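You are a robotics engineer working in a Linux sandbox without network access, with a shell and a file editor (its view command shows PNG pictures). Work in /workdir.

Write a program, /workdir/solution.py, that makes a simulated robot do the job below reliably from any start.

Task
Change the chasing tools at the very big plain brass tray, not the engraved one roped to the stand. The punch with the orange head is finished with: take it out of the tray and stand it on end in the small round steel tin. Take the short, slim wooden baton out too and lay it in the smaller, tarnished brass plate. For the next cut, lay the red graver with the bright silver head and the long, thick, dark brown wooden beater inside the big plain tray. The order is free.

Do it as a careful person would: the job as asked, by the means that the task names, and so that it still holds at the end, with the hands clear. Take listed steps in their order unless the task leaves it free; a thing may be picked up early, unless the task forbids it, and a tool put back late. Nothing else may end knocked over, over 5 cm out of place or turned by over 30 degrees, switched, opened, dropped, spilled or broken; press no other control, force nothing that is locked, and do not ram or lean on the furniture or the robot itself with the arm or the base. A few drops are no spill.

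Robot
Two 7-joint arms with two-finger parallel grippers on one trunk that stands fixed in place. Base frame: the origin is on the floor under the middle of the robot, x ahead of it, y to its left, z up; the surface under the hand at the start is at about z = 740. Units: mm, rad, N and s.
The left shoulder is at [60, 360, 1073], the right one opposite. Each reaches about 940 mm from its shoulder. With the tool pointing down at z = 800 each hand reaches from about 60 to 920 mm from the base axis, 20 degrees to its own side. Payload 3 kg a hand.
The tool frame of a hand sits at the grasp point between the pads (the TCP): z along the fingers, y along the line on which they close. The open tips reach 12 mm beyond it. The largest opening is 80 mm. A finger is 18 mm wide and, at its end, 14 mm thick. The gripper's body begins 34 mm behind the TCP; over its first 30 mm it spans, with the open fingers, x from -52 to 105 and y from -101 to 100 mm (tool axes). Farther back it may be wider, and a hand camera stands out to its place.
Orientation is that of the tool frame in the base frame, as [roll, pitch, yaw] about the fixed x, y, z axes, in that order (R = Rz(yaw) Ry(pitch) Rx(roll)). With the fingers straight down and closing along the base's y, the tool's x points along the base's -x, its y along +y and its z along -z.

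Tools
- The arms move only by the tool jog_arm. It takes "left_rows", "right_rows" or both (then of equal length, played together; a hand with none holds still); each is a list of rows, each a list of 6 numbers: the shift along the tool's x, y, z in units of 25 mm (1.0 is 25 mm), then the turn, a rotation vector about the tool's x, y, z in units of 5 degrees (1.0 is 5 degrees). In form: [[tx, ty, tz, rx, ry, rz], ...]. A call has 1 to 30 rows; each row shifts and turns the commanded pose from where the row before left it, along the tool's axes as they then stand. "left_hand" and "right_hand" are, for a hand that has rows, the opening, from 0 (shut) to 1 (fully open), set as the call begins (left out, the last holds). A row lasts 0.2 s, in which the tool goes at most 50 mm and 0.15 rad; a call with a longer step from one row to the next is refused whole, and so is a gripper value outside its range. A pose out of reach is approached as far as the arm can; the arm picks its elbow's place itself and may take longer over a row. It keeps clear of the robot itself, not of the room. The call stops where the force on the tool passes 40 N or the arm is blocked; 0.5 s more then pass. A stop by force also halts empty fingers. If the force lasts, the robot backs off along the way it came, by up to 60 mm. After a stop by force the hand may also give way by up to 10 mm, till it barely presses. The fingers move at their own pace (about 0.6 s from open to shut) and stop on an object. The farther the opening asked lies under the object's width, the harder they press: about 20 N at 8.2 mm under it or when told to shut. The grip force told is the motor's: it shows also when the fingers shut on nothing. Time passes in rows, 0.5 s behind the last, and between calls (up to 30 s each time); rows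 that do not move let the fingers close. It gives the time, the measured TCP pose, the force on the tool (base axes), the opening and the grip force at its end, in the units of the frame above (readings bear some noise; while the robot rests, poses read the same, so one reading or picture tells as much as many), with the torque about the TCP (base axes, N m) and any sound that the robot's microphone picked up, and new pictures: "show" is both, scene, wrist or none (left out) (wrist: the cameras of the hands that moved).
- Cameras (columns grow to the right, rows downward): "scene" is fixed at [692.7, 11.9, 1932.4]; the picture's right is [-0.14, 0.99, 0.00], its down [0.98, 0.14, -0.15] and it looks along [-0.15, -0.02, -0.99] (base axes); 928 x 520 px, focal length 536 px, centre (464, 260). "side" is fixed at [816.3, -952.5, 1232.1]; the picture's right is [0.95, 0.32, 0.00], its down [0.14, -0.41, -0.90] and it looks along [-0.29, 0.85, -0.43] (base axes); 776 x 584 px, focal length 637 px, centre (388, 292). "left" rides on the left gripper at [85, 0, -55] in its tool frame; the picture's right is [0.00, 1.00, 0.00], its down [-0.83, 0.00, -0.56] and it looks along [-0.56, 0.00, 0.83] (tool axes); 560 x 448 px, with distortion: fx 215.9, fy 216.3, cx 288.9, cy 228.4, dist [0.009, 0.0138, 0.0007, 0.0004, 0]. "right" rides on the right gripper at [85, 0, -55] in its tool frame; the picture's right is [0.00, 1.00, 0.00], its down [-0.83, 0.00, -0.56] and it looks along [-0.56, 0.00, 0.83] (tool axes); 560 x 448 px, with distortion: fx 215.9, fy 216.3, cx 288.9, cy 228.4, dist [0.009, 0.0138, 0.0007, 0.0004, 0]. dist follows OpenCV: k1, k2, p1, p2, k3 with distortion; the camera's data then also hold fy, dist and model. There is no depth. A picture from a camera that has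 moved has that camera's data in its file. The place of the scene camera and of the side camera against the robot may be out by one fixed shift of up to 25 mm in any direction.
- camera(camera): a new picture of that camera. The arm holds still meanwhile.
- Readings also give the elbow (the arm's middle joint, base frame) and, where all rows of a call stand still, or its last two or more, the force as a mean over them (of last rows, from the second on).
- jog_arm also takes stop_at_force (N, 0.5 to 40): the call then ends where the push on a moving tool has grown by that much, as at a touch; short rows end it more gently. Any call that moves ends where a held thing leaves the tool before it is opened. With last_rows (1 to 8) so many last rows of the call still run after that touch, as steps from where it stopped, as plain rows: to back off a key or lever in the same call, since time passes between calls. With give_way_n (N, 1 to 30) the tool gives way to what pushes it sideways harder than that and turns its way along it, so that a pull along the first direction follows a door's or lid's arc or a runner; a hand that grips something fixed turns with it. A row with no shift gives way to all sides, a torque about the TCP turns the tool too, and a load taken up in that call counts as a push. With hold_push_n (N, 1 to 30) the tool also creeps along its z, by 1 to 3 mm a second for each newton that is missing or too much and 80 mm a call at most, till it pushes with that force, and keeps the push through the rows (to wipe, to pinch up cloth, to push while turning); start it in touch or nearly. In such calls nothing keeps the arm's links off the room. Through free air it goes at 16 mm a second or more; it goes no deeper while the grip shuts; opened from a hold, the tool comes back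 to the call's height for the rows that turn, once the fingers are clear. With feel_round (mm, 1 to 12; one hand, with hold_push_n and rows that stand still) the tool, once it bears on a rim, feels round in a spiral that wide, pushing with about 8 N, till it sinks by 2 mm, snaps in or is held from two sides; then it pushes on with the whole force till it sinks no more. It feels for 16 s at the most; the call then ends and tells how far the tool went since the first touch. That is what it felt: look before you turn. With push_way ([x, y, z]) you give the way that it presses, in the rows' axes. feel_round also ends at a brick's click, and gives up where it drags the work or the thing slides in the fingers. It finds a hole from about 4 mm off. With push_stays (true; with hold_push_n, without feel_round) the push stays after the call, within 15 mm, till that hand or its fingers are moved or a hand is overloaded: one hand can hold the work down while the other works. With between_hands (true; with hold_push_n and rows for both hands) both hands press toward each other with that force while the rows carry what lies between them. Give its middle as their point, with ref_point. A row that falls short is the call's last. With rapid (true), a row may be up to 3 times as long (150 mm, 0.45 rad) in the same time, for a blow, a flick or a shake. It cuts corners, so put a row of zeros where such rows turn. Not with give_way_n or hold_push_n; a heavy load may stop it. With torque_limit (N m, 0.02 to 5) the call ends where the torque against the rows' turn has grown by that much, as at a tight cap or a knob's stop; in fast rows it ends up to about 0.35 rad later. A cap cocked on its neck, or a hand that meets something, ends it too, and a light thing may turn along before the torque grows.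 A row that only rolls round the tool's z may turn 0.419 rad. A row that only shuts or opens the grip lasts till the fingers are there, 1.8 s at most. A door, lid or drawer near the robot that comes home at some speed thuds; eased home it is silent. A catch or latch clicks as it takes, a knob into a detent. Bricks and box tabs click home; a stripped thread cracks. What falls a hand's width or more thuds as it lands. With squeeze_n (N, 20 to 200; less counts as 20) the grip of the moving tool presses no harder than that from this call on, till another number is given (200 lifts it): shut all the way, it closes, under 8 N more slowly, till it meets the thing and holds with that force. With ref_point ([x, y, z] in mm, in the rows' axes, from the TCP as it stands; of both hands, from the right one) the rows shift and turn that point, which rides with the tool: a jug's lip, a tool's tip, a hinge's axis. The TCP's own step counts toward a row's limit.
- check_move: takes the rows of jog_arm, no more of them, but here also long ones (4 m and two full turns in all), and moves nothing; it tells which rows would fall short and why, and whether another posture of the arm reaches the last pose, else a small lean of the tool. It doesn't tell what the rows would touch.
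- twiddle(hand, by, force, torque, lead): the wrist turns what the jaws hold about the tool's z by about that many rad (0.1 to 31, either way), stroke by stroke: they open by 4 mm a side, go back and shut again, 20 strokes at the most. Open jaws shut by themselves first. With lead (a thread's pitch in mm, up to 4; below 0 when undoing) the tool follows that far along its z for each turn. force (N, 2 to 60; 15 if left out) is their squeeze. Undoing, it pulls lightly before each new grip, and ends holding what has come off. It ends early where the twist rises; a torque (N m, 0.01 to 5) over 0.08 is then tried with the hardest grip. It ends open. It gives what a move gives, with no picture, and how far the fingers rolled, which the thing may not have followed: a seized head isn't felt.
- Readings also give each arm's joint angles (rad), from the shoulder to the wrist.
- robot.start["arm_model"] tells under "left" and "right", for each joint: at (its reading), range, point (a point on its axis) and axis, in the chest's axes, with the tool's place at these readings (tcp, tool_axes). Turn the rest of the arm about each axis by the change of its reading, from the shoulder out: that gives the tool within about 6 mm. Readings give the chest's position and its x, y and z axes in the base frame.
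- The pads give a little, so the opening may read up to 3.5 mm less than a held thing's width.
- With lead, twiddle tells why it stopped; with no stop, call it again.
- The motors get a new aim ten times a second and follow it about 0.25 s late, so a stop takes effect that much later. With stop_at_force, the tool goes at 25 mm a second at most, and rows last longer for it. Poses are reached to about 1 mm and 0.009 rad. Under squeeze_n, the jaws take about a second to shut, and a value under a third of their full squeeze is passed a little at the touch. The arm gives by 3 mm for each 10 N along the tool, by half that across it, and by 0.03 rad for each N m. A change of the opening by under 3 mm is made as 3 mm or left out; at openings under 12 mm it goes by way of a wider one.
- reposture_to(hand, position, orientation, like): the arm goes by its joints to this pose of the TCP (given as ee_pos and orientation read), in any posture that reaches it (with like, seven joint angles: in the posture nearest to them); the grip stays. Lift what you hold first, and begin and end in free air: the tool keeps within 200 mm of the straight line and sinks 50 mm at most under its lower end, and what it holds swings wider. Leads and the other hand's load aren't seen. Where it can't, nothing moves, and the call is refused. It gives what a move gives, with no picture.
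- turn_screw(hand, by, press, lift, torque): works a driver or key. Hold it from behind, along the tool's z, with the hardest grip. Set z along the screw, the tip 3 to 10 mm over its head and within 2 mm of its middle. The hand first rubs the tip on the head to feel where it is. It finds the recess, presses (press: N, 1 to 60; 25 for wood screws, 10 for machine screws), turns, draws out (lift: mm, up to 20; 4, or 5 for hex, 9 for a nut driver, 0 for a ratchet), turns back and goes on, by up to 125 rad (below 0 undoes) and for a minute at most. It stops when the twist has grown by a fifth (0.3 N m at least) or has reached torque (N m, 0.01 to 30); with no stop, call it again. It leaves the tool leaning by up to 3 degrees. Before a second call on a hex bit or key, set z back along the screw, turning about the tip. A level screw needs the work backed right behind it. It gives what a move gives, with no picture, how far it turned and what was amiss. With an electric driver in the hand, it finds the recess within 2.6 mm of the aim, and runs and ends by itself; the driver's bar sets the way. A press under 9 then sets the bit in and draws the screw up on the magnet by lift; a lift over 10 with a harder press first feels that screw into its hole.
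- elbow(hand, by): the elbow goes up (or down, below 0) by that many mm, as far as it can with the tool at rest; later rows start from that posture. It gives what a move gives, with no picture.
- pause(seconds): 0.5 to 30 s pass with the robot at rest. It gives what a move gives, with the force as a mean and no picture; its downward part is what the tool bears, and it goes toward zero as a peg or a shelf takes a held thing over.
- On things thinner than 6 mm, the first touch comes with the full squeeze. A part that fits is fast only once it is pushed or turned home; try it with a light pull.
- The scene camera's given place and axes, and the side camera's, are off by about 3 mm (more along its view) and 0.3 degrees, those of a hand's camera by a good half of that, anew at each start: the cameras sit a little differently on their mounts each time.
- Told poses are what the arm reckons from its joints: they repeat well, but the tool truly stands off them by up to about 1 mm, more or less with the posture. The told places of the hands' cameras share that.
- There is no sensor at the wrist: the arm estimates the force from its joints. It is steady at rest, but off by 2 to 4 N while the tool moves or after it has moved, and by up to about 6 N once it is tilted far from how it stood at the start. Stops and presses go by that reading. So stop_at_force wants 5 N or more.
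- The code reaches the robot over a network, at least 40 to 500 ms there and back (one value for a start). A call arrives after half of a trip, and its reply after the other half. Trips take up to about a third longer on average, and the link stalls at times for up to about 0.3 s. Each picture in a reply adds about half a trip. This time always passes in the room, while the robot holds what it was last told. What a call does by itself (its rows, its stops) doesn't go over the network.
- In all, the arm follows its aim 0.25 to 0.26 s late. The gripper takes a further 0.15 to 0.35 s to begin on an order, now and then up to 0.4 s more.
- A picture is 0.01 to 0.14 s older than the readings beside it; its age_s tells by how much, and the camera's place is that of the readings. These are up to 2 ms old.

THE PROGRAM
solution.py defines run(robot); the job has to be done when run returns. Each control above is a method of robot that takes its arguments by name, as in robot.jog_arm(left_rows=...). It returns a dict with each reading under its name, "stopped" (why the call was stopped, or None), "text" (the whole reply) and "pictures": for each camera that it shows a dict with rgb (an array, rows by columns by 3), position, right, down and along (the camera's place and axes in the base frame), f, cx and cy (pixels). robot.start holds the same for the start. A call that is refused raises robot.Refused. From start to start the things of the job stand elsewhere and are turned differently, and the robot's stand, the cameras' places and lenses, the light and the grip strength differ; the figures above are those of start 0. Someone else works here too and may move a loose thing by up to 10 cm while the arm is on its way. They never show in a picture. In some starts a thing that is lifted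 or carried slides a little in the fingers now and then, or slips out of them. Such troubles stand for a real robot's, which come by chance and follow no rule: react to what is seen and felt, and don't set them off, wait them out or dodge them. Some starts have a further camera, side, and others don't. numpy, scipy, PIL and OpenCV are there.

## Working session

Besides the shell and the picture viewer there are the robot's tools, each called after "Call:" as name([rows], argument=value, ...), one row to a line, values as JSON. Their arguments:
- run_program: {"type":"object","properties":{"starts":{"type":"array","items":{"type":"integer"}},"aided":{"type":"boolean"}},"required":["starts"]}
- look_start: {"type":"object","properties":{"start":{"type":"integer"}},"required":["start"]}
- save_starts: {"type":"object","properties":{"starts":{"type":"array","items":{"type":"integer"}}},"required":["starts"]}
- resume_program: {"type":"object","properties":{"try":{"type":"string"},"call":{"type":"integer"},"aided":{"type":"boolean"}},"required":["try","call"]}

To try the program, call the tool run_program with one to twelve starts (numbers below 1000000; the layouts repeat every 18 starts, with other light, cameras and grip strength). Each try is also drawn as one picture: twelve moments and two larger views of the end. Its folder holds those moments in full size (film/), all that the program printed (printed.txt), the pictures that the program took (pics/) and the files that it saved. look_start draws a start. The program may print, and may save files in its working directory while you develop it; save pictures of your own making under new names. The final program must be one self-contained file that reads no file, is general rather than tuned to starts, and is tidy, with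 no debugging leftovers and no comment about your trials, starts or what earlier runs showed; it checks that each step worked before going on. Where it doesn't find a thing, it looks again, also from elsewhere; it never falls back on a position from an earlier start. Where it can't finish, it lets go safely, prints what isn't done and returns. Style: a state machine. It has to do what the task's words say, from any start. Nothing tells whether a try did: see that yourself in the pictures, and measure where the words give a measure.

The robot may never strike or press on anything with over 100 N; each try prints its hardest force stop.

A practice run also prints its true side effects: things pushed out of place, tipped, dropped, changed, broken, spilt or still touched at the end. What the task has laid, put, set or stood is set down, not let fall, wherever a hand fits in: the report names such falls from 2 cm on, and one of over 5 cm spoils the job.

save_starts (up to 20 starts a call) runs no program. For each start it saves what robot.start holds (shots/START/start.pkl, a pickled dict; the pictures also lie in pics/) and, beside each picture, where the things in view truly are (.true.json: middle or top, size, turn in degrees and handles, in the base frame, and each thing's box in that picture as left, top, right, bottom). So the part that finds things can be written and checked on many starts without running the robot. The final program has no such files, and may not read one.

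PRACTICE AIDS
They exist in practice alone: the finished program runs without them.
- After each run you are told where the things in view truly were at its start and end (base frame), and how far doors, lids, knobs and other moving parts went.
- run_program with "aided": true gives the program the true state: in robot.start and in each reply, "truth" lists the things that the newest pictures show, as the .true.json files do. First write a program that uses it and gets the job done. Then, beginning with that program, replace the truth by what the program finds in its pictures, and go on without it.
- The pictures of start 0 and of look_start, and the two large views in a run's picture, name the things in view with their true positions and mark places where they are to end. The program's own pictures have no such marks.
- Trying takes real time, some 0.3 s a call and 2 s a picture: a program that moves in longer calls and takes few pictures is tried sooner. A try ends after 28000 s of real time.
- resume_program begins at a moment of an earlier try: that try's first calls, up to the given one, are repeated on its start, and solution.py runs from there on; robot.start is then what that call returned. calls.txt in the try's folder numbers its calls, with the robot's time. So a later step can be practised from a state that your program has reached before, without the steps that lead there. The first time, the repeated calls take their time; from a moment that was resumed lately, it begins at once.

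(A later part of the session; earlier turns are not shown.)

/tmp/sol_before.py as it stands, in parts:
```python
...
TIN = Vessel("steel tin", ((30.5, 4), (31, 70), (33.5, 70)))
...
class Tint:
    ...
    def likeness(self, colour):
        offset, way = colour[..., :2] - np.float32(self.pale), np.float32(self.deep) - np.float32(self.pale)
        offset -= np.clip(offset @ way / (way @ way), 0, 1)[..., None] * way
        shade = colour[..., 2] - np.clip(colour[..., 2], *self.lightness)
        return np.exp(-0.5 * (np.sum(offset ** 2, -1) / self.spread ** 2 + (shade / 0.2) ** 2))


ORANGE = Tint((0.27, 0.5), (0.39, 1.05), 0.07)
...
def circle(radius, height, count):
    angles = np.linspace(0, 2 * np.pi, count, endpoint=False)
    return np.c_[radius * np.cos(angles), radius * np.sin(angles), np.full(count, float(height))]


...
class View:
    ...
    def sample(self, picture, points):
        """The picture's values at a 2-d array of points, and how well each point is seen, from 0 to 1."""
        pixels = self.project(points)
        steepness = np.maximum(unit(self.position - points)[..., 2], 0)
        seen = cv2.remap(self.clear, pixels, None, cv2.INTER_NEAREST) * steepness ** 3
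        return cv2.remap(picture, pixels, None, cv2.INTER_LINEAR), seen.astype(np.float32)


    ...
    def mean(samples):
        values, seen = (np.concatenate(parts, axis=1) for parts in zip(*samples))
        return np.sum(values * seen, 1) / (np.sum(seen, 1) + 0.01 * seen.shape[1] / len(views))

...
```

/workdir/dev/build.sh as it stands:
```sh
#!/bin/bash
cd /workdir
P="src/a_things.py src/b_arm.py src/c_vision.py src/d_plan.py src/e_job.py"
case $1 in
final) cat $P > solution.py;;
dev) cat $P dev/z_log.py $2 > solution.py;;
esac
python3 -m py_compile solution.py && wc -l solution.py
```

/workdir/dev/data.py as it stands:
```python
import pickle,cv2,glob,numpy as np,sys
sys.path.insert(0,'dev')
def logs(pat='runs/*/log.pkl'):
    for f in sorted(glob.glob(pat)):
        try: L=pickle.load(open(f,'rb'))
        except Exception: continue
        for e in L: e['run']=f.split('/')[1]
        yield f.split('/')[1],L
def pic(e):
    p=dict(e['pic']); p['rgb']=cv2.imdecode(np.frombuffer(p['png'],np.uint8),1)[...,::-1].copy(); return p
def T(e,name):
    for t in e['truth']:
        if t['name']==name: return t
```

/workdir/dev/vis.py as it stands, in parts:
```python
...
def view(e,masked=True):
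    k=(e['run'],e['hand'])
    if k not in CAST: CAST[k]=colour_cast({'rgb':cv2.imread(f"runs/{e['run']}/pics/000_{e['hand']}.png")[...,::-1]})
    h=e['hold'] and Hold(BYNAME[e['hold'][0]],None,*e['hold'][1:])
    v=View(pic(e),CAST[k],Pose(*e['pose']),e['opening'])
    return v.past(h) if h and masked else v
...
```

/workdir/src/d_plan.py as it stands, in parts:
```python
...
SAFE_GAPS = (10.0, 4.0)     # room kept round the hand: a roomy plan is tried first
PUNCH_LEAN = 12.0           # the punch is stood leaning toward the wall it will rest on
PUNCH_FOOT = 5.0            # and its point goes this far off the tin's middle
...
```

```bash
cd /workdir && sed -i 's/^PUNCH_LEAN = 12.0           #/PUNCH_LEAN = 8.0            #/; s/^PUNCH_FOOT = 5.0            # and its point goes this far off the tin.s middle/PUNCH_FOOT = 10.0           # and with its point this far toward that wall: a steeper lean would slip/' src/d_plan.py && grep -n "PUNCH_LEAN =\|PUNCH_FOOT =" src/d_plan.py && cat dev/plantest.py | head -50
```

```text
5:PUNCH_LEAN = 8.0            # the punch is stood leaning toward the wall it will rest on
6:PUNCH_FOOT = 10.0           # and with its point this far toward that wall: a steeper lean would slip
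import sys, pickle, json, time
exec(''.join(open(f'src/{n}.py').read() for n in ('a_things','b_arm','d_plan')))
np.set_printoptions(precision=1, suppress=True)
NAMES={'orange-headed punch':PUNCH,'punch tin':TIN,'short wooden baton':BATON,'tarnished brass plate':PLATE,'red graver':GRAVER,'big blank tray':TRAY,'dark wooden beater':BEATER}
class R: pass
def setup(s):
    r=R(); r.start=pickle.load(open(f'shots/{s}/start.pkl','rb'))
    T={NAMES[t['name']]:t for t in json.load(open(f'shots/{s}/pics/000_scene.true.json'))['things'] if t['name'] in NAMES}
    b=Bench()
    for v in VESSELS: b[v]=Spot(np.array([*T[v]['centre'][:2],740.]),0,np.array([0.033,0]) if v is TRAY else np.zeros(2))
    for rod in RODS: b[rod]=b.rest(T[rod]['centre'],T[rod]['yaw']+(90 if rod in (PUNCH,GRAVER) else 0))
    b[BEATER].at[2]=745
    return {h:Arm(r,h) for h in HANDS},b
if __name__=='__main__':
  for s in range(18):
    arms,b=setup(s); P=Planner(arms,b); print('==',s)
    for rod in RODS:
        for k in range(2):
            t=time.time(); p=P.plan(rod)
            if p is None: print('  ',rod.name,'NONE',round(time.time()-t,1)); break
            g=p.grasp
            print('   %-8s %-5s s%4d flip%4d p%4d r%3d sk%4d take y%5.0f | put %s y%5.0f p%3.0f  %s  %.1fs'%(rod.name.split()[-1],g.hand,g.along,g.flip,g.pitch,g.roll,g.skew,p.take.yaw,p.put.at,p.put.yaw,p.put.pitch,'STAGE' if p.stage else '',time.time()-t))
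            if p.stage: b[rod]=p.stage; continue
            if rod is PUNCH: b[rod]=Spot(b[TIN].at+4*UP,on_end=True)
            else:
                yaw=p.put.yaw-g.flip; b[rod]=b.rest(p.put.at-g.along*heading(yaw),yaw)
            break
```

```bash
cd /workdir && python3 - <<'E'
s=open('src/d_plan.py').read()
s=s.replace("PUNCH_FOOT = 10.0           # and with its point this far toward that wall: a steeper lean would slip","PUNCH_FOOT = 10.0           # its point goes this far toward that wall, so that it rests too upright to slip")
s=s.replace("# the punch is stood leaning toward the wall it will rest on","# the punch is stood leaning toward the wall it will rest on;")
open('src/d_plan.py','w').write(s)
E
python3 dev/plantest.py | grep -E "punch|NONE"; bash dev/build.sh dev
```

```text
   punch    right s -37 flip 180 p -35 r  0 sk   0 take y  180 | put [ 523.9 -110.7  826.6] y  110 p 47    0.0s
   punch    right s -37 flip 180 p -35 r  0 sk   0 take y  180 | put [500.9 -89.7 826.6] y  110 p 47    0.0s
   punch    right s -37 flip 180 p -35 r  0 sk   0 take y  180 | put [453.  -52.6 826.6] y  120 p 47    0.0s
   punch    right s -37 flip 180 p -35 r  0 sk   0 take y  180 | put [652.9 -68.7 826.6] y  110 p 47    0.0s
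   punch    right s -37 flip 180 p -35 r  0 sk   0 take y  180 | put [509.  -13.6 826.6] y  120 p 47    0.0s
   punch    right s -37 flip 180 p -35 r  0 sk   0 take y  180 | put [510.  -19.6 826.6] y  120 p 47    0.0s
   punch    right s -37 flip 180 p -35 r  0 sk   0 take y  180 | put [ 477.9 -103.7  826.6] y  110 p 47    0.0s
   punch    right s -37 flip 180 p -35 r  0 sk   0 take y  180 | put [512.   49.4 826.6] y  120 p 47    0.0s
   punch    right s -37 flip 180 p -35 r  0 sk   0 take y  180 | put [485.   -9.6 826.6] y  120 p 47    0.0s
   punch    right s -37 flip 180 p -35 r  0 sk   0 take y  180 | put [542.    1.4 826.6] y  120 p 47    0.0s
   punch    left  s -12 flip   0 p   0 r  0 sk   0 take y    0 | put [552.  316.8 762.1] y    0 p  0  STAGE  0.4s
   punch    right s -37 flip 180 p -30 r  0 sk   0 take y  180 | put [508.2 108.3 826.6] y  130 p 52    0.1s
   punch    right s -37 flip 180 p -35 r  0 sk   0 take y  180 | put [516.9 -36.7 826.6] y  110 p 47    0.0s
   punch    right s -37 flip 180 p -35 r  0 sk   0 take y  180 | put [ 509.9 -103.7  826.6] y  110 p 47    0.0s
   punch    right s -37 flip 180 p -35 r  0 sk   0 take y  180 | put [ 504.9 -167.2  826.6] y  100 p 47    0.0s
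   punch    right s -37 flip 180 p -35 r  0 sk   0 take y  180 | put [547.9  -5.7 826.6] y  110 p 47    0.0s
   punch    right s -37 flip 180 p -35 r  0 sk   0 take y  180 | put [533.   26.4 826.6] y  120 p 47    0.0s
   punch    right s -37 flip 180 p -35 r  0 sk   0 take y  180 | put [ 504.9 -106.7  826.6] y  110 p 47    0.0s
   punch    right s -37 flip 180 p -35 r  0 sk   0 take y  180 | put [539.9 -56.7 826.6] y  110 p 47    0.0s
1349 solution.py
```

Call:
run_program(starts=[855015,376951,360010,405], aided=true)

```text
start 855015: the program ran to its end; ended at 305 s after 122 calls; force stops 0; side effects: none; picture: runs/044_start855015/film.png
truly, at the start (base frame, mm): orange-headed punch middle [488.0, 340.0, 751.0], turned -90.0 degrees; punch tin middle [539.0, 16.0, 775.0], turned 84.0 degrees; short wooden baton middle [560.0, 230.0, 760.0], turned 0.0 degrees; tarnished brass plate middle [424.0, -268.0, 751.0], turned 77.0 degrees; red graver middle [430.0, -29.0, 745.0], turned 0.0 degrees; big blank tray middle [564.0, 340.0, 775.0], turned -90.0 degrees; dark wooden beater middle [826.0, 61.0, 766.0], turned 35.0 degrees
truly, at the end (base frame, mm): orange-headed punch middle [531.0, 34.0, 786.0], turned -156.0 degrees; punch tin middle [539.0, 16.0, 775.0], turned 84.0 degrees; short wooden baton middle [418.0, -269.0, 758.0], turned 0.0 degrees; tarnished brass plate middle [424.0, -268.0, 751.0], turned 77.0 degrees; red graver middle [471.0, 392.0, 751.0], turned -16.0 degrees; big blank tray middle [564.0, 340.0, 775.0], turned -90.0 degrees; dark wooden beater middle [563.0, 344.0, 771.0], turned 44.0 degrees

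start 376951: the program ran to its end; ended at 257 s after 121 calls; force stops 0; side effects: none; picture: runs/044_start376951/film.png
truly, at the start (base frame, mm): orange-headed punch middle [488.0, 290.0, 751.0], turned -90.0 degrees; punch tin middle [507.0, -179.0, 775.0], turned -120.0 degrees; short wooden baton middle [560.0, 180.0, 760.0], turned 0.0 degrees; tarnished brass plate middle [450.0, -461.0, 751.0], turned 62.0 degrees; red graver middle [430.0, -79.0, 745.0], turned 0.0 degrees; big blank tray middle [564.0, 290.0, 775.0], turned -90.0 degrees; dark wooden beater middle [826.0, 11.0, 766.0], turned 35.0 degrees; black footed tray middle [846.0, -395.0, 799.0], turned 0.0 degrees; black footed tray middle [847.0, -392.0, 782.0], turned -45.0 degrees; black-headed punch middle [852.0, -106.0, 744.0], turned 70.0 degrees
truly, at the end (base frame, mm): orange-headed punch middle [503.0, -162.0, 786.0], turned -171.0 degrees; punch tin middle [507.0, -179.0, 775.0], turned -120.0 degrees; short wooden baton middle [450.0, -461.0, 758.0], turned -1.0 degrees; tarnished brass plate middle [450.0, -461.0, 751.0], turned 62.0 degrees; red graver middle [512.0, 377.0, 753.0], turned -1.0 degrees; big blank tray middle [564.0, 290.0, 775.0], turned -90.0 degrees; dark wooden beater middle [569.0, 292.0, 771.0], turned 34.0 degrees

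start 360010: the program ran to its end; ended at 314 s after 141 calls; force stops 0; side effects: none; picture: runs/044_start360010/film.png
truly, at the start (base frame, mm): orange-headed punch middle [488.0, 390.0, 751.0], turned -90.0 degrees; punch tin middle [516.0, 99.0, 775.0], turned -81.0 degrees; short wooden baton middle [560.0, 280.0, 760.0], turned 0.0 degrees; tarnished brass plate middle [445.0, -321.0, 751.0], turned -45.0 degrees; red graver middle [430.0, 21.0, 745.0], turned 0.0 degrees; big blank tray middle [564.0, 390.0, 775.0], turned -90.0 degrees; dark wooden beater middle [826.0, 111.0, 766.0], turned 35.0 degrees
truly, at the end (base frame, mm): orange-headed punch middle [505.0, 115.0, 786.0], turned -144.0 degrees; punch tin middle [516.0, 99.0, 775.0], turned -81.0 degrees; short wooden baton middle [446.0, -319.0, 758.0], turned 0.0 degrees; tarnished brass plate middle [445.0, -321.0, 751.0], turned -45.0 degrees; red graver middle [473.0, 440.0, 751.0], turned -1.0 degrees; big blank tray middle [564.0, 390.0, 775.0], turned -90.0 degrees; dark wooden beater middle [563.0, 391.0, 771.0], turned 44.0 degrees

start 405: the program ran to its end; ended at 255 s after 121 calls; force stops 0; side effects: none; picture: runs/044_start405/film.png
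truly, at the start (base frame, mm): orange-headed punch middle [488.0, 340.0, 751.0], turned -90.0 degrees; punch tin middle [548.0, -9.0, 775.0], turned 69.0 degrees; short wooden baton middle [560.0, 230.0, 760.0], turned 0.0 degrees; tarnished brass plate middle [478.0, -411.0, 751.0], turned 95.0 degrees; red graver middle [430.0, -29.0, 745.0], turned 0.0 degrees; big blank tray middle [564.0, 340.0, 775.0], turned -90.0 degrees; dark wooden beater middle [826.0, 61.0, 766.0], turned 35.0 degrees
truly, at the end (base frame, mm): orange-headed punch middle [537.0, 9.0, 787.0], turned -149.0 degrees; punch tin middle [548.0, -9.0, 775.0], turned 69.0 degrees; short wooden baton middle [481.0, -413.0, 758.0], turned 0.0 degrees; tarnished brass plate middle [478.0, -411.0, 751.0], turned 95.0 degrees; red graver middle [622.0, 328.0, 756.0], turned 54.0 degrees; big blank tray middle [564.0, 340.0, 775.0], turned -90.0 degrees; dark wooden beater middle [562.0, 339.0, 770.0], turned 44.0 degrees
```

```bash
cd /workdir && for d in runs/044_*; do echo "== $d $(cat $d/printed.txt)"; grep -A9 "SET_DOWN orange" $d/trace.txt | grep -E "left .* F|moved orange" | tail -2; grep "hold slide" $d/trace.txt | tail -1; done; cat dev/vis.py | head -40
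```

```text
== runs/044_start360010 
      left -1.1 F [-2.1, 0.6, 0.1] ff 21.0
      moved orange-headed punch ((508.0, 111.0, 911.0), -143.0, 8) -> ((505.0, 115.0, 786.0), -144.0, 11)
      hold slide 2.0 lean 9.8 middle [508.2 109.6 911.3] ([508.0, 111.0, 911.0], 8)
== runs/044_start376951 
      left -2.7 F [-0.1, -1.4, -0.1] ff 35.4
      moved orange-headed punch ((504.0, -162.0, 914.0), -171.0, 4) -> ((503.0, -162.0, 786.0), -171.0, 14)
      hold slide 0.7 lean 2.6 middle [ 503.6 -161.   913.7] ([504.0, -162.0, 914.0], 4)
== runs/044_start405 
      left 0.7 F [-0.5, -1.5, -1.4] ff 23.7
      moved orange-headed punch ((539.0, 4.0, 910.0), -149.0, 8) -> ((537.0, 9.0, 787.0), -149.0, 9)
      hold slide 1.6 lean 9.4 middle [539.5   4.  913.1] ([539.0, 4.0, 910.0], 8)
== runs/044_start855015 
      left -2.6 F [0.4, -1.5, -0.7] ff 37.9
      moved orange-headed punch ((533.0, 28.0, 913.0), -150.0, 8) -> ((531.0, 34.0, 786.0), -156.0, 12)
      hold slide 1.2 lean 9.3 middle [535.2  27.6 912.4] ([533.0, 28.0, 913.0], 8)
from data import *
import time
exec(''.join(open(f'src/{n}.py').read() for n in ('a_things','b_arm','c_vision','d_plan')))
np.set_printoptions(precision=2, suppress=True, linewidth=200)
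cv2.setNumThreads(1)
NAMES={'orange-headed punch':PUNCH,'punch tin':TIN,'short wooden baton':BATON,'tarnished brass plate':PLATE,'red graver':GRAVER,'big blank tray':TRAY,'dark wooden beater':BEATER}
TN={v:k for k,v in NAMES.items()}; BYNAME={t.name:t for t in VESSELS+RODS}
CAST={}
def view(e,masked=True):
    k=(e['run'],e['hand'])
    if k not in CAST: CAST[k]=colour_cast({'rgb':cv2.imread(f"runs/{e['run']}/pics/000_{e['hand']}.png")[...,::-1]})
    h=e['hold'] and Hold(BYNAME[e['hold'][0]],None,*e['hold'][1:])
    v=View(pic(e),CAST[k],Pose(*e['pose']),e['opening'])
    return v.past(h) if h and masked else v
def truth_bench(es):
    b=Bench()
    for e in es:
        for t in e['truth']:
            th=NAMES.get(t['name'])
            if th in VESSELS: b[th]=Spot(np.array([*t['centre'][:2],740.]),0,np.array([0.033,0]) if th is TRAY else np.zeros(2))
    return b
def err(th,spot,t):
    d=spot.at[:2]-t['centre'][:2]
    if th in VESSELS: return np.r_[d,0]
    y=t['yaw']+(90 if th in (PUNCH,GRAVER) else 0)
    return np.array([d@heading(y)[:2],d@heading(y+90)[:2],wrap(2*(spot.yaw-y))/2 if th is BATON else wrap(spot.yaw-y)])
def groups(L):
    """(views' entries, things to find, near?) as the job would ask"""
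    i=0
    while i<len(L):
        e=L[i]
        if e['state']=='SURVEY':
            yield i,L[i:i+4],[t for t in VESSELS+RODS],False; i+=4; continue
        rod=BYNAME[e['rod']]
        yield i,[e],([rod.home] if e['state']=='CARRY' else [rod]),True
        i+=1
def draw(v,e,items):
    im=pic(e)['rgb'][...,::-1].copy(); im[v.clear==0]//=2
    im=cv2.resize(im,None,fx=2,fy=2,interpolation=cv2.INTER_CUBIC)
    for th,s,c in items:
```

```bash
cd /workdir && cat > dev/tinshare.py <<'E'
import sys
from vis import *
for run in sys.argv[1:]:
    for name,L in logs(f'runs/{run}/log.pkl'):
        out=[]
        for i,e in enumerate(L):
            b=e['bench']
            if 'steel tin' not in b: continue
            if e['state']=='SURVEY' and i>=len(L)-4 or (e['state']=='CONFIRM' and 'punch' in e['rod']):
                v=view(e); at=b['steel tin'][0]
                mouth=at+np.stack([circle(r,TIN.height,90) for r in range(6,31,2)])
                c,seen=v.sample(v.colour,mouth)
                out.append(f"{e['state'][0]}{np.mean(ORANGE.likeness(c)*(seen>0)):.3f}")
        print(name,*out)
E
cd dev && cd .. && PYTHONPATH=dev python3 dev/tinshare.py '044_*' '027_*'
```

```text
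Traceback (most recent call last):
  File "/workdir/dev/tinshare.py", line 2, in <module>
    from vis import *
  File "/workdir/dev/vis.py", line 1, in <module>
    from data import *
  File "/workdir/dev/data.py", line 1, in <module>
    import pickle,cv2,glob,numpy as np,sys
ModuleNotFoundError: No module named 'cv2'
```

```bash
cd /workdir && python3 dev/tinshare.py '044_*' '027_*'
```

```text
044_start360010 C0.094 S0.158 S0.043 S0.062 S0.072
044_start376951 C0.113 S0.000 S0.166 S0.101 S0.039
044_start405 C0.082 S0.228 S0.103 S0.104 S0.067
044_start855015 C0.096 S0.201 S0.049 S0.067 S0.057
027_start311 C0.113 S0.184 S0.065 S0.136 S0.071
027_start312 C0.118 S0.044 S0.115 S0.161 S0.074
027_start316 C0.000 C0.110 S0.149 S0.054 S0.099 S0.126
027_start320 C0.128 S0.186 S0.070 S0.130 S0.076
```

```bash
cd /workdir && bash dev/build.sh final && diff solution.py dev/final_v1.py; python3 - <<'E'
import random
random.seed(20241224)
L=list(range(18)); random.shuffle(L)
S=[18*random.randrange(3000,55000)+k for k in L]+[random.randrange(50000,999999) for _ in range(6)]
print(S[:12]); print(S[12:])
E
```

```text
1288 solution.py
760,761c760,761
< PUNCH_LEAN = 8.0            # the punch is stood leaning toward the wall it will rest on;
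< PUNCH_FOOT = 10.0           # its point goes this far toward that wall, so that it rests too upright to slip
---
> PUNCH_LEAN = 12.0           # the punch is stood leaning toward the wall it will rest on
> PUNCH_FOOT = 5.0            # and its point goes this far off the tin's middle
[824362, 722107, 965175, 291146, 302652, 717646, 863415, 447256, 317389, 292544, 981367, 857126]
[766011, 595307, 387455, 356196, 775644, 385019, 128954, 636066, 106042, 496909, 912836, 422938]
```

Call:
run_program(starts=[824362,722107,965175,291146,302652,717646,863415,447256,317389,292544,981367,857126])

```text
start 824362: the program ran to its end; ended at 305 s after 123 calls; force stops 0; side effects: none; picture: runs/045_start824362/film.png
truly, at the start (base frame, mm): orange-headed punch middle [488.0, 290.0, 751.0], turned -90.0 degrees; punch tin middle [509.0, -118.0, 775.0], turned 16.0 degrees; short wooden baton middle [560.0, 180.0, 760.0], turned 0.0 degrees; tarnished brass plate middle [458.0, -342.0, 751.0], turned -162.0 degrees; red graver middle [430.0, -79.0, 745.0], turned 0.0 degrees; big blank tray middle [564.0, 290.0, 775.0], turned -90.0 degrees; dark wooden beater middle [826.0, 11.0, 766.0], turned 35.0 degrees
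truly, at the end (base frame, mm): orange-headed punch middle [501.0, -102.0, 786.0], turned -166.0 degrees; punch tin middle [509.0, -118.0, 775.0], turned 16.0 degrees; short wooden baton middle [456.0, -343.0, 758.0], turned 0.0 degrees; tarnished brass plate middle [458.0, -342.0, 751.0], turned -162.0 degrees; red graver middle [539.0, 226.0, 754.0], turned -61.0 degrees; big blank tray middle [564.0, 290.0, 775.0], turned -90.0 degrees; dark wooden beater middle [560.0, 288.0, 770.0], turned 35.0 degrees

start 722107: the program ran to its end; ended at 263 s after 122 calls; force stops 0; side effects: none; picture: runs/045_start722107/film.png
truly, at the start (base frame, mm): orange-headed punch middle [438.0, 240.0, 751.0], turned -90.0 degrees; punch tin middle [505.0, -101.0, 775.0], turned 22.0 degrees; short wooden baton middle [510.0, 130.0, 760.0], turned 0.0 degrees; tarnished brass plate middle [390.0, -340.0, 751.0], turned 167.0 degrees; red graver middle [380.0, -129.0, 745.0], turned 0.0 degrees; big blank tray middle [514.0, 240.0, 775.0], turned -90.0 degrees; dark wooden beater middle [776.0, -39.0, 766.0], turned 35.0 degrees; power bank middle [661.0, 536.0, 749.0], turned -180.0 degrees; power bank plug middle [711.0, 536.0, 749.0], turned -178.0 degrees; black footed tray middle [796.0, -445.0, 799.0], turned 0.0 degrees
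truly, at the end (base frame, mm): orange-headed punch middle [499.0, -83.0, 786.0], turned -159.0 degrees; punch tin middle [505.0, -101.0, 775.0], turned 22.0 degrees; short wooden baton middle [388.0, -340.0, 758.0], turned 0.0 degrees; tarnished brass plate middle [390.0, -340.0, 751.0], turned 167.0 degrees; red graver middle [594.0, 192.0, 757.0], turned -62.0 degrees; big blank tray middle [514.0, 240.0, 775.0], turned -90.0 degrees; dark wooden beater middle [515.0, 239.0, 770.0], turned 35.0 degrees

start 965175: the program ran to its end; ended at 253 s after 123 calls; force stops 0; side effects: none; picture: runs/045_start965175/film.png
truly, at the start (base frame, mm): orange-headed punch middle [488.0, 340.0, 751.0], turned -90.0 degrees; punch tin middle [539.0, 16.0, 775.0], turned 84.0 degrees; short wooden baton middle [560.0, 230.0, 760.0], turned 0.0 degrees; tarnished brass plate middle [424.0, -268.0, 751.0], turned 77.0 degrees; red graver middle [430.0, -29.0, 745.0], turned 0.0 degrees; big blank tray middle [564.0, 340.0, 775.0], turned -90.0 degrees; dark wooden beater middle [826.0, 61.0, 766.0], turned 35.0 degrees; black footed tray middle [846.0, -345.0, 799.0], turned 0.0 degrees; black footed tray middle [847.0, -342.0, 782.0], turned -45.0 degrees; black footed tray middle [848.0, -340.0, 765.0], turned -90.0 degrees; black-headed punch middle [852.0, -56.0, 744.0], turned 70.0 degrees
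truly, at the end (base frame, mm): orange-headed punch middle [531.0, 33.0, 786.0], turned -152.0 degrees; punch tin middle [539.0, 16.0, 775.0], turned 84.0 degrees; short wooden baton middle [422.0, -267.0, 758.0], turned 0.0 degrees; tarnished brass plate middle [424.0, -268.0, 751.0], turned 77.0 degrees; red graver middle [469.0, 390.0, 751.0], turned -15.0 degrees; big blank tray middle [564.0, 340.0, 775.0], turned -90.0 degrees; dark wooden beater middle [564.0, 341.0, 771.0], turned 44.0 degrees

start 291146: the program ran to its end; ended at 261 s after 125 calls; force stops 0; side effects: none; picture: runs/045_start291146/film.png
truly, at the start (base frame, mm): orange-headed punch middle [538.0, 340.0, 751.0], turned -90.0 degrees; punch tin middle [552.0, -17.0, 775.0], turned 125.0 degrees; short wooden baton middle [610.0, 230.0, 760.0], turned 0.0 degrees; tarnished brass plate middle [507.0, -264.0, 751.0], turned -163.0 degrees; red graver middle [480.0, -29.0, 745.0], turned 0.0 degrees; big blank tray middle [614.0, 340.0, 775.0], turned -90.0 degrees; dark wooden beater middle [876.0, 61.0, 766.0], turned 35.0 degrees; black footed tray middle [896.0, -345.0, 799.0], turned 0.0 degrees
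truly, at the end (base frame, mm): orange-headed punch middle [547.0, 1.0, 786.0], turned -161.0 degrees; punch tin middle [552.0, -17.0, 775.0], turned 125.0 degrees; short wooden baton middle [511.0, -266.0, 758.0], turned 1.0 degrees; tarnished brass plate middle [507.0, -264.0, 751.0], turned -163.0 degrees; red graver middle [701.0, 294.0, 757.0], turned -77.0 degrees; big blank tray middle [614.0, 340.0, 775.0], turned -90.0 degrees; dark wooden beater middle [615.0, 339.0, 770.0], turned 35.0 degrees

start 302652: the program ran to its end; ended at 248 s after 122 calls; force stops 0; side effects: none; picture: runs/045_start302652/film.png
truly, at the start (base frame, mm): orange-headed punch middle [488.0, 240.0, 751.0], turned -90.0 degrees; punch tin middle [528.0, -122.0, 775.0], turned 108.0 degrees; short wooden baton middle [560.0, 130.0, 760.0], turned 0.0 degrees; tarnished brass plate middle [462.0, -370.0, 751.0], turned 159.0 degrees; red graver middle [430.0, -129.0, 745.0], turned 0.0 degrees; big blank tray middle [564.0, 240.0, 775.0], turned -90.0 degrees; dark wooden beater middle [826.0, -39.0, 766.0], turned 35.0 degrees; black-headed punch middle [852.0, -156.0, 744.0], turned 70.0 degrees; black footed tray middle [846.0, -445.0, 799.0], turned 0.0 degrees; black footed tray middle [847.0, -442.0, 782.0], turned -45.0 degrees; black footed tray middle [848.0, -440.0, 765.0], turned -90.0 degrees; power bank middle [711.0, 536.0, 749.0], turned -180.0 degrees; power bank plug middle [761.0, 536.0, 749.0], turned -178.0 degrees
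truly, at the end (base frame, mm): orange-headed punch middle [522.0, -104.0, 786.0], turned -161.0 degrees; punch tin middle [528.0, -122.0, 775.0], turned 108.0 degrees; short wooden baton middle [462.0, -375.0, 758.0], turned 1.0 degrees; tarnished brass plate middle [462.0, -370.0, 751.0], turned 159.0 degrees; red graver middle [652.0, 193.0, 757.0], turned -62.0 degrees; big blank tray middle [564.0, 240.0, 775.0], turned -90.0 degrees; dark wooden beater middle [564.0, 237.0, 770.0], turned 35.0 degrees

start 717646: the program ran to its end; ended at 262 s after 121 calls; force stops 0; side effects: none; picture: runs/045_start717646/film.png
truly, at the start (base frame, mm): orange-headed punch middle [488.0, 290.0, 751.0], turned -90.0 degrees; punch tin middle [515.0, -24.0, 775.0], turned 139.0 degrees; short wooden baton middle [560.0, 180.0, 760.0], turned 0.0 degrees; tarnished brass plate middle [454.0, -331.0, 751.0], turned -178.0 degrees; red graver middle [430.0, -79.0, 745.0], turned 0.0 degrees; big blank tray middle [564.0, 290.0, 775.0], turned -90.0 degrees; dark wooden beater middle [826.0, 11.0, 766.0], turned 35.0 degrees
truly, at the end (base frame, mm): orange-headed punch middle [507.0, -7.0, 786.0], turned -150.0 degrees; punch tin middle [515.0, -24.0, 775.0], turned 139.0 degrees; short wooden baton middle [456.0, -334.0, 758.0], turned 0.0 degrees; tarnished brass plate middle [454.0, -331.0, 751.0], turned -178.0 degrees; red graver middle [639.0, 276.0, 757.0], turned -81.0 degrees; big blank tray middle [564.0, 290.0, 775.0], turned -90.0 degrees; dark wooden beater middle [565.0, 289.0, 770.0], turned 34.0 degrees

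start 863415: the program ran to its end; ended at 259 s after 122 calls; force stops 0; side effects: none; picture: runs/045_start863415/film.png
truly, at the start (base frame, mm): orange-headed punch middle [488.0, 340.0, 751.0], turned -90.0 degrees; punch tin middle [548.0, -9.0, 775.0], turned 69.0 degrees; short wooden baton middle [560.0, 230.0, 760.0], turned 0.0 degrees; tarnished brass plate middle [478.0, -411.0, 751.0], turned 95.0 degrees; red graver middle [430.0, -29.0, 745.0], turned 0.0 degrees; big blank tray middle [564.0, 340.0, 775.0], turned -90.0 degrees; dark wooden beater middle [826.0, 61.0, 766.0], turned 35.0 degrees; black footed tray middle [846.0, -345.0, 799.0], turned 0.0 degrees; black-headed punch middle [852.0, -56.0, 744.0], turned 70.0 degrees; black footed tray middle [847.0, -342.0, 782.0], turned -45.0 degrees
truly, at the end (base frame, mm): orange-headed punch middle [538.0, 5.0, 786.0], turned -150.0 degrees; punch tin middle [547.0, -9.0, 775.0], turned 69.0 degrees; short wooden baton middle [478.0, -410.0, 758.0], turned -1.0 degrees; tarnished brass plate middle [478.0, -411.0, 751.0], turned 95.0 degrees; red graver middle [437.0, 411.0, 751.0], turned 136.0 degrees; big blank tray middle [564.0, 340.0, 775.0], turned -90.0 degrees; dark wooden beater middle [567.0, 339.0, 771.0], turned 34.0 degrees

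start 447256: the program ran to its end; ended at 370 s after 154 calls; force stops 0; side effects: none; picture: runs/045_start447256/film.png
truly, at the start (base frame, mm): orange-headed punch middle [488.0, 390.0, 751.0], turned -90.0 degrees; punch tin middle [516.0, 99.0, 775.0], turned -81.0 degrees; short wooden baton middle [560.0, 280.0, 760.0], turned 0.0 degrees; tarnished brass plate middle [445.0, -321.0, 751.0], turned -45.0 degrees; red graver middle [430.0, 21.0, 745.0], turned 0.0 degrees; big blank tray middle [564.0, 390.0, 775.0], turned -90.0 degrees; dark wooden beater middle [826.0, 111.0, 766.0], turned 35.0 degrees; black footed tray middle [846.0, -295.0, 799.0], turned 0.0 degrees; black footed tray middle [847.0, -292.0, 782.0], turned -45.0 degrees
truly, at the end (base frame, mm): orange-headed punch middle [505.0, 115.0, 786.0], turned -143.0 degrees; punch tin middle [516.0, 99.0, 775.0], turned -81.0 degrees; short wooden baton middle [445.0, -323.0, 758.0], turned 0.0 degrees; tarnished brass plate middle [445.0, -321.0, 751.0], turned -45.0 degrees; red graver middle [609.0, 303.0, 756.0], turned 0.0 degrees; big blank tray middle [564.0, 390.0, 775.0], turned -90.0 degrees; dark wooden beater middle [570.0, 397.0, 772.0], turned 44.0 degrees

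start 317389: the program ran to its end; ended at 267 s after 122 calls; force stops 0; side effects: none; picture: runs/045_start317389/film.png
truly, at the start (base frame, mm): orange-headed punch middle [488.0, 290.0, 751.0], turned -90.0 degrees; punch tin middle [507.0, -179.0, 775.0], turned -120.0 degrees; short wooden baton middle [560.0, 180.0, 760.0], turned 0.0 degrees; tarnished brass plate middle [450.0, -461.0, 751.0], turned 62.0 degrees; red graver middle [430.0, -79.0, 745.0], turned 0.0 degrees; big blank tray middle [564.0, 290.0, 775.0], turned -90.0 degrees; dark wooden beater middle [826.0, 11.0, 766.0], turned 35.0 degrees; black footed tray middle [846.0, -395.0, 799.0], turned 0.0 degrees; black footed tray middle [847.0, -392.0, 782.0], turned -45.0 degrees; black footed tray middle [848.0, -390.0, 765.0], turned -90.0 degrees; black-headed punch middle [852.0, -106.0, 744.0], turned 70.0 degrees
truly, at the end (base frame, mm): orange-headed punch middle [501.0, -160.0, 786.0], turned -170.0 degrees; punch tin middle [507.0, -179.0, 775.0], turned -120.0 degrees; short wooden baton middle [454.0, -462.0, 758.0], turned 0.0 degrees; tarnished brass plate middle [450.0, -461.0, 751.0], turned 62.0 degrees; red graver middle [510.0, 378.0, 753.0], turned 0.0 degrees; big blank tray middle [564.0, 290.0, 775.0], turned -90.0 degrees; dark wooden beater middle [570.0, 295.0, 771.0], turned 35.0 degrees
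truly, parts that move: phone clamp jaw slides from 0 (shut) to 18 (open) mm: -0.1 at the start, -0.1 to -0.1 on the way, -0.1 at the end

start 292544: the program ran to its end; ended at 253 s after 122 calls; force stops 0; side effects: none; picture: runs/045_start292544/film.png
truly, at the start (base frame, mm): orange-headed punch middle [488.0, 290.0, 751.0], turned -90.0 degrees; punch tin middle [491.0, -20.0, 775.0], turned -81.0 degrees; short wooden baton middle [560.0, 180.0, 760.0], turned 0.0 degrees; tarnished brass plate middle [474.0, -351.0, 751.0], turned 99.0 degrees; red graver middle [430.0, -79.0, 745.0], turned 0.0 degrees; big blank tray middle [564.0, 290.0, 775.0], turned -90.0 degrees; dark wooden beater middle [826.0, 11.0, 766.0], turned 35.0 degrees; black-headed punch middle [852.0, -106.0, 744.0], turned 70.0 degrees; black footed tray middle [846.0, -395.0, 799.0], turned 0.0 degrees
truly, at the end (base frame, mm): orange-headed punch middle [482.0, -4.0, 786.0], turned -150.0 degrees; punch tin middle [491.0, -20.0, 775.0], turned -81.0 degrees; short wooden baton middle [477.0, -352.0, 758.0], turned 0.0 degrees; tarnished brass plate middle [474.0, -351.0, 751.0], turned 99.0 degrees; red graver middle [635.0, 275.0, 757.0], turned -80.0 degrees; big blank tray middle [564.0, 290.0, 775.0], turned -90.0 degrees; dark wooden beater middle [570.0, 293.0, 771.0], turned 35.0 degrees

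start 981367: the program ran to its end; ended at 263 s after 123 calls; force stops 0; side effects: none; picture: runs/045_start981367/film.png
truly, at the start (base frame, mm): orange-headed punch middle [488.0, 340.0, 751.0], turned -90.0 degrees; punch tin middle [518.0, 39.0, 775.0], turned -175.0 degrees; short wooden baton middle [560.0, 230.0, 760.0], turned 0.0 degrees; tarnished brass plate middle [489.0, -267.0, 751.0], turned 172.0 degrees; red graver middle [430.0, -29.0, 745.0], turned 0.0 degrees; big blank tray middle [564.0, 340.0, 775.0], turned -90.0 degrees; dark wooden beater middle [826.0, 61.0, 766.0], turned 35.0 degrees; black-headed punch middle [852.0, -55.0, 744.0], turned 70.0 degrees; black footed tray middle [846.0, -344.0, 799.0], turned 0.0 degrees; black footed tray middle [847.0, -342.0, 782.0], turned -45.0 degrees; black footed tray middle [848.0, -340.0, 765.0], turned -90.0 degrees
truly, at the end (base frame, mm): orange-headed punch middle [510.0, 55.0, 786.0], turned -150.0 degrees; punch tin middle [518.0, 39.0, 775.0], turned -175.0 degrees; short wooden baton middle [487.0, -268.0, 758.0], turned 0.0 degrees; tarnished brass plate middle [489.0, -267.0, 751.0], turned 172.0 degrees; red graver middle [473.0, 389.0, 751.0], turned 0.0 degrees; big blank tray middle [564.0, 340.0, 775.0], turned -90.0 degrees; dark wooden beater middle [568.0, 345.0, 771.0], turned 45.0 degrees

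start 857126: the program ran to its end; ended at 261 s after 120 calls; force stops 0; side effects: none; picture: runs/045_start857126/film.png
truly, at the start (base frame, mm): orange-headed punch middle [438.0, 290.0, 751.0], turned -90.0 degrees; punch tin middle [459.0, -63.0, 775.0], turned -166.0 degrees; short wooden baton middle [510.0, 180.0, 760.0], turned 0.0 degrees; tarnished brass plate middle [426.0, -322.0, 751.0], turned 17.0 degrees; red graver middle [380.0, -79.0, 745.0], turned 0.0 degrees; big blank tray middle [514.0, 290.0, 775.0], turned -90.0 degrees; dark wooden beater middle [776.0, 11.0, 766.0], turned 35.0 degrees; black footed tray middle [796.0, -395.0, 799.0], turned 0.0 degrees; black footed tray middle [797.0, -392.0, 782.0], turned -45.0 degrees; black footed tray middle [798.0, -390.0, 765.0], turned -90.0 degrees; black-headed punch middle [802.0, -106.0, 744.0], turned 70.0 degrees
truly, at the end (base frame, mm): orange-headed punch middle [450.0, -48.0, 786.0], turned -149.0 degrees; punch tin middle [459.0, -63.0, 775.0], turned -166.0 degrees; short wooden baton middle [428.0, -324.0, 758.0], turned 0.0 degrees; tarnished brass plate middle [426.0, -322.0, 751.0], turned 17.0 degrees; red graver middle [568.0, 201.0, 756.0], turned -76.0 degrees; big blank tray middle [514.0, 290.0, 775.0], turned -90.0 degrees; dark wooden beater middle [525.0, 296.0, 772.0], turned 34.0 degrees
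```

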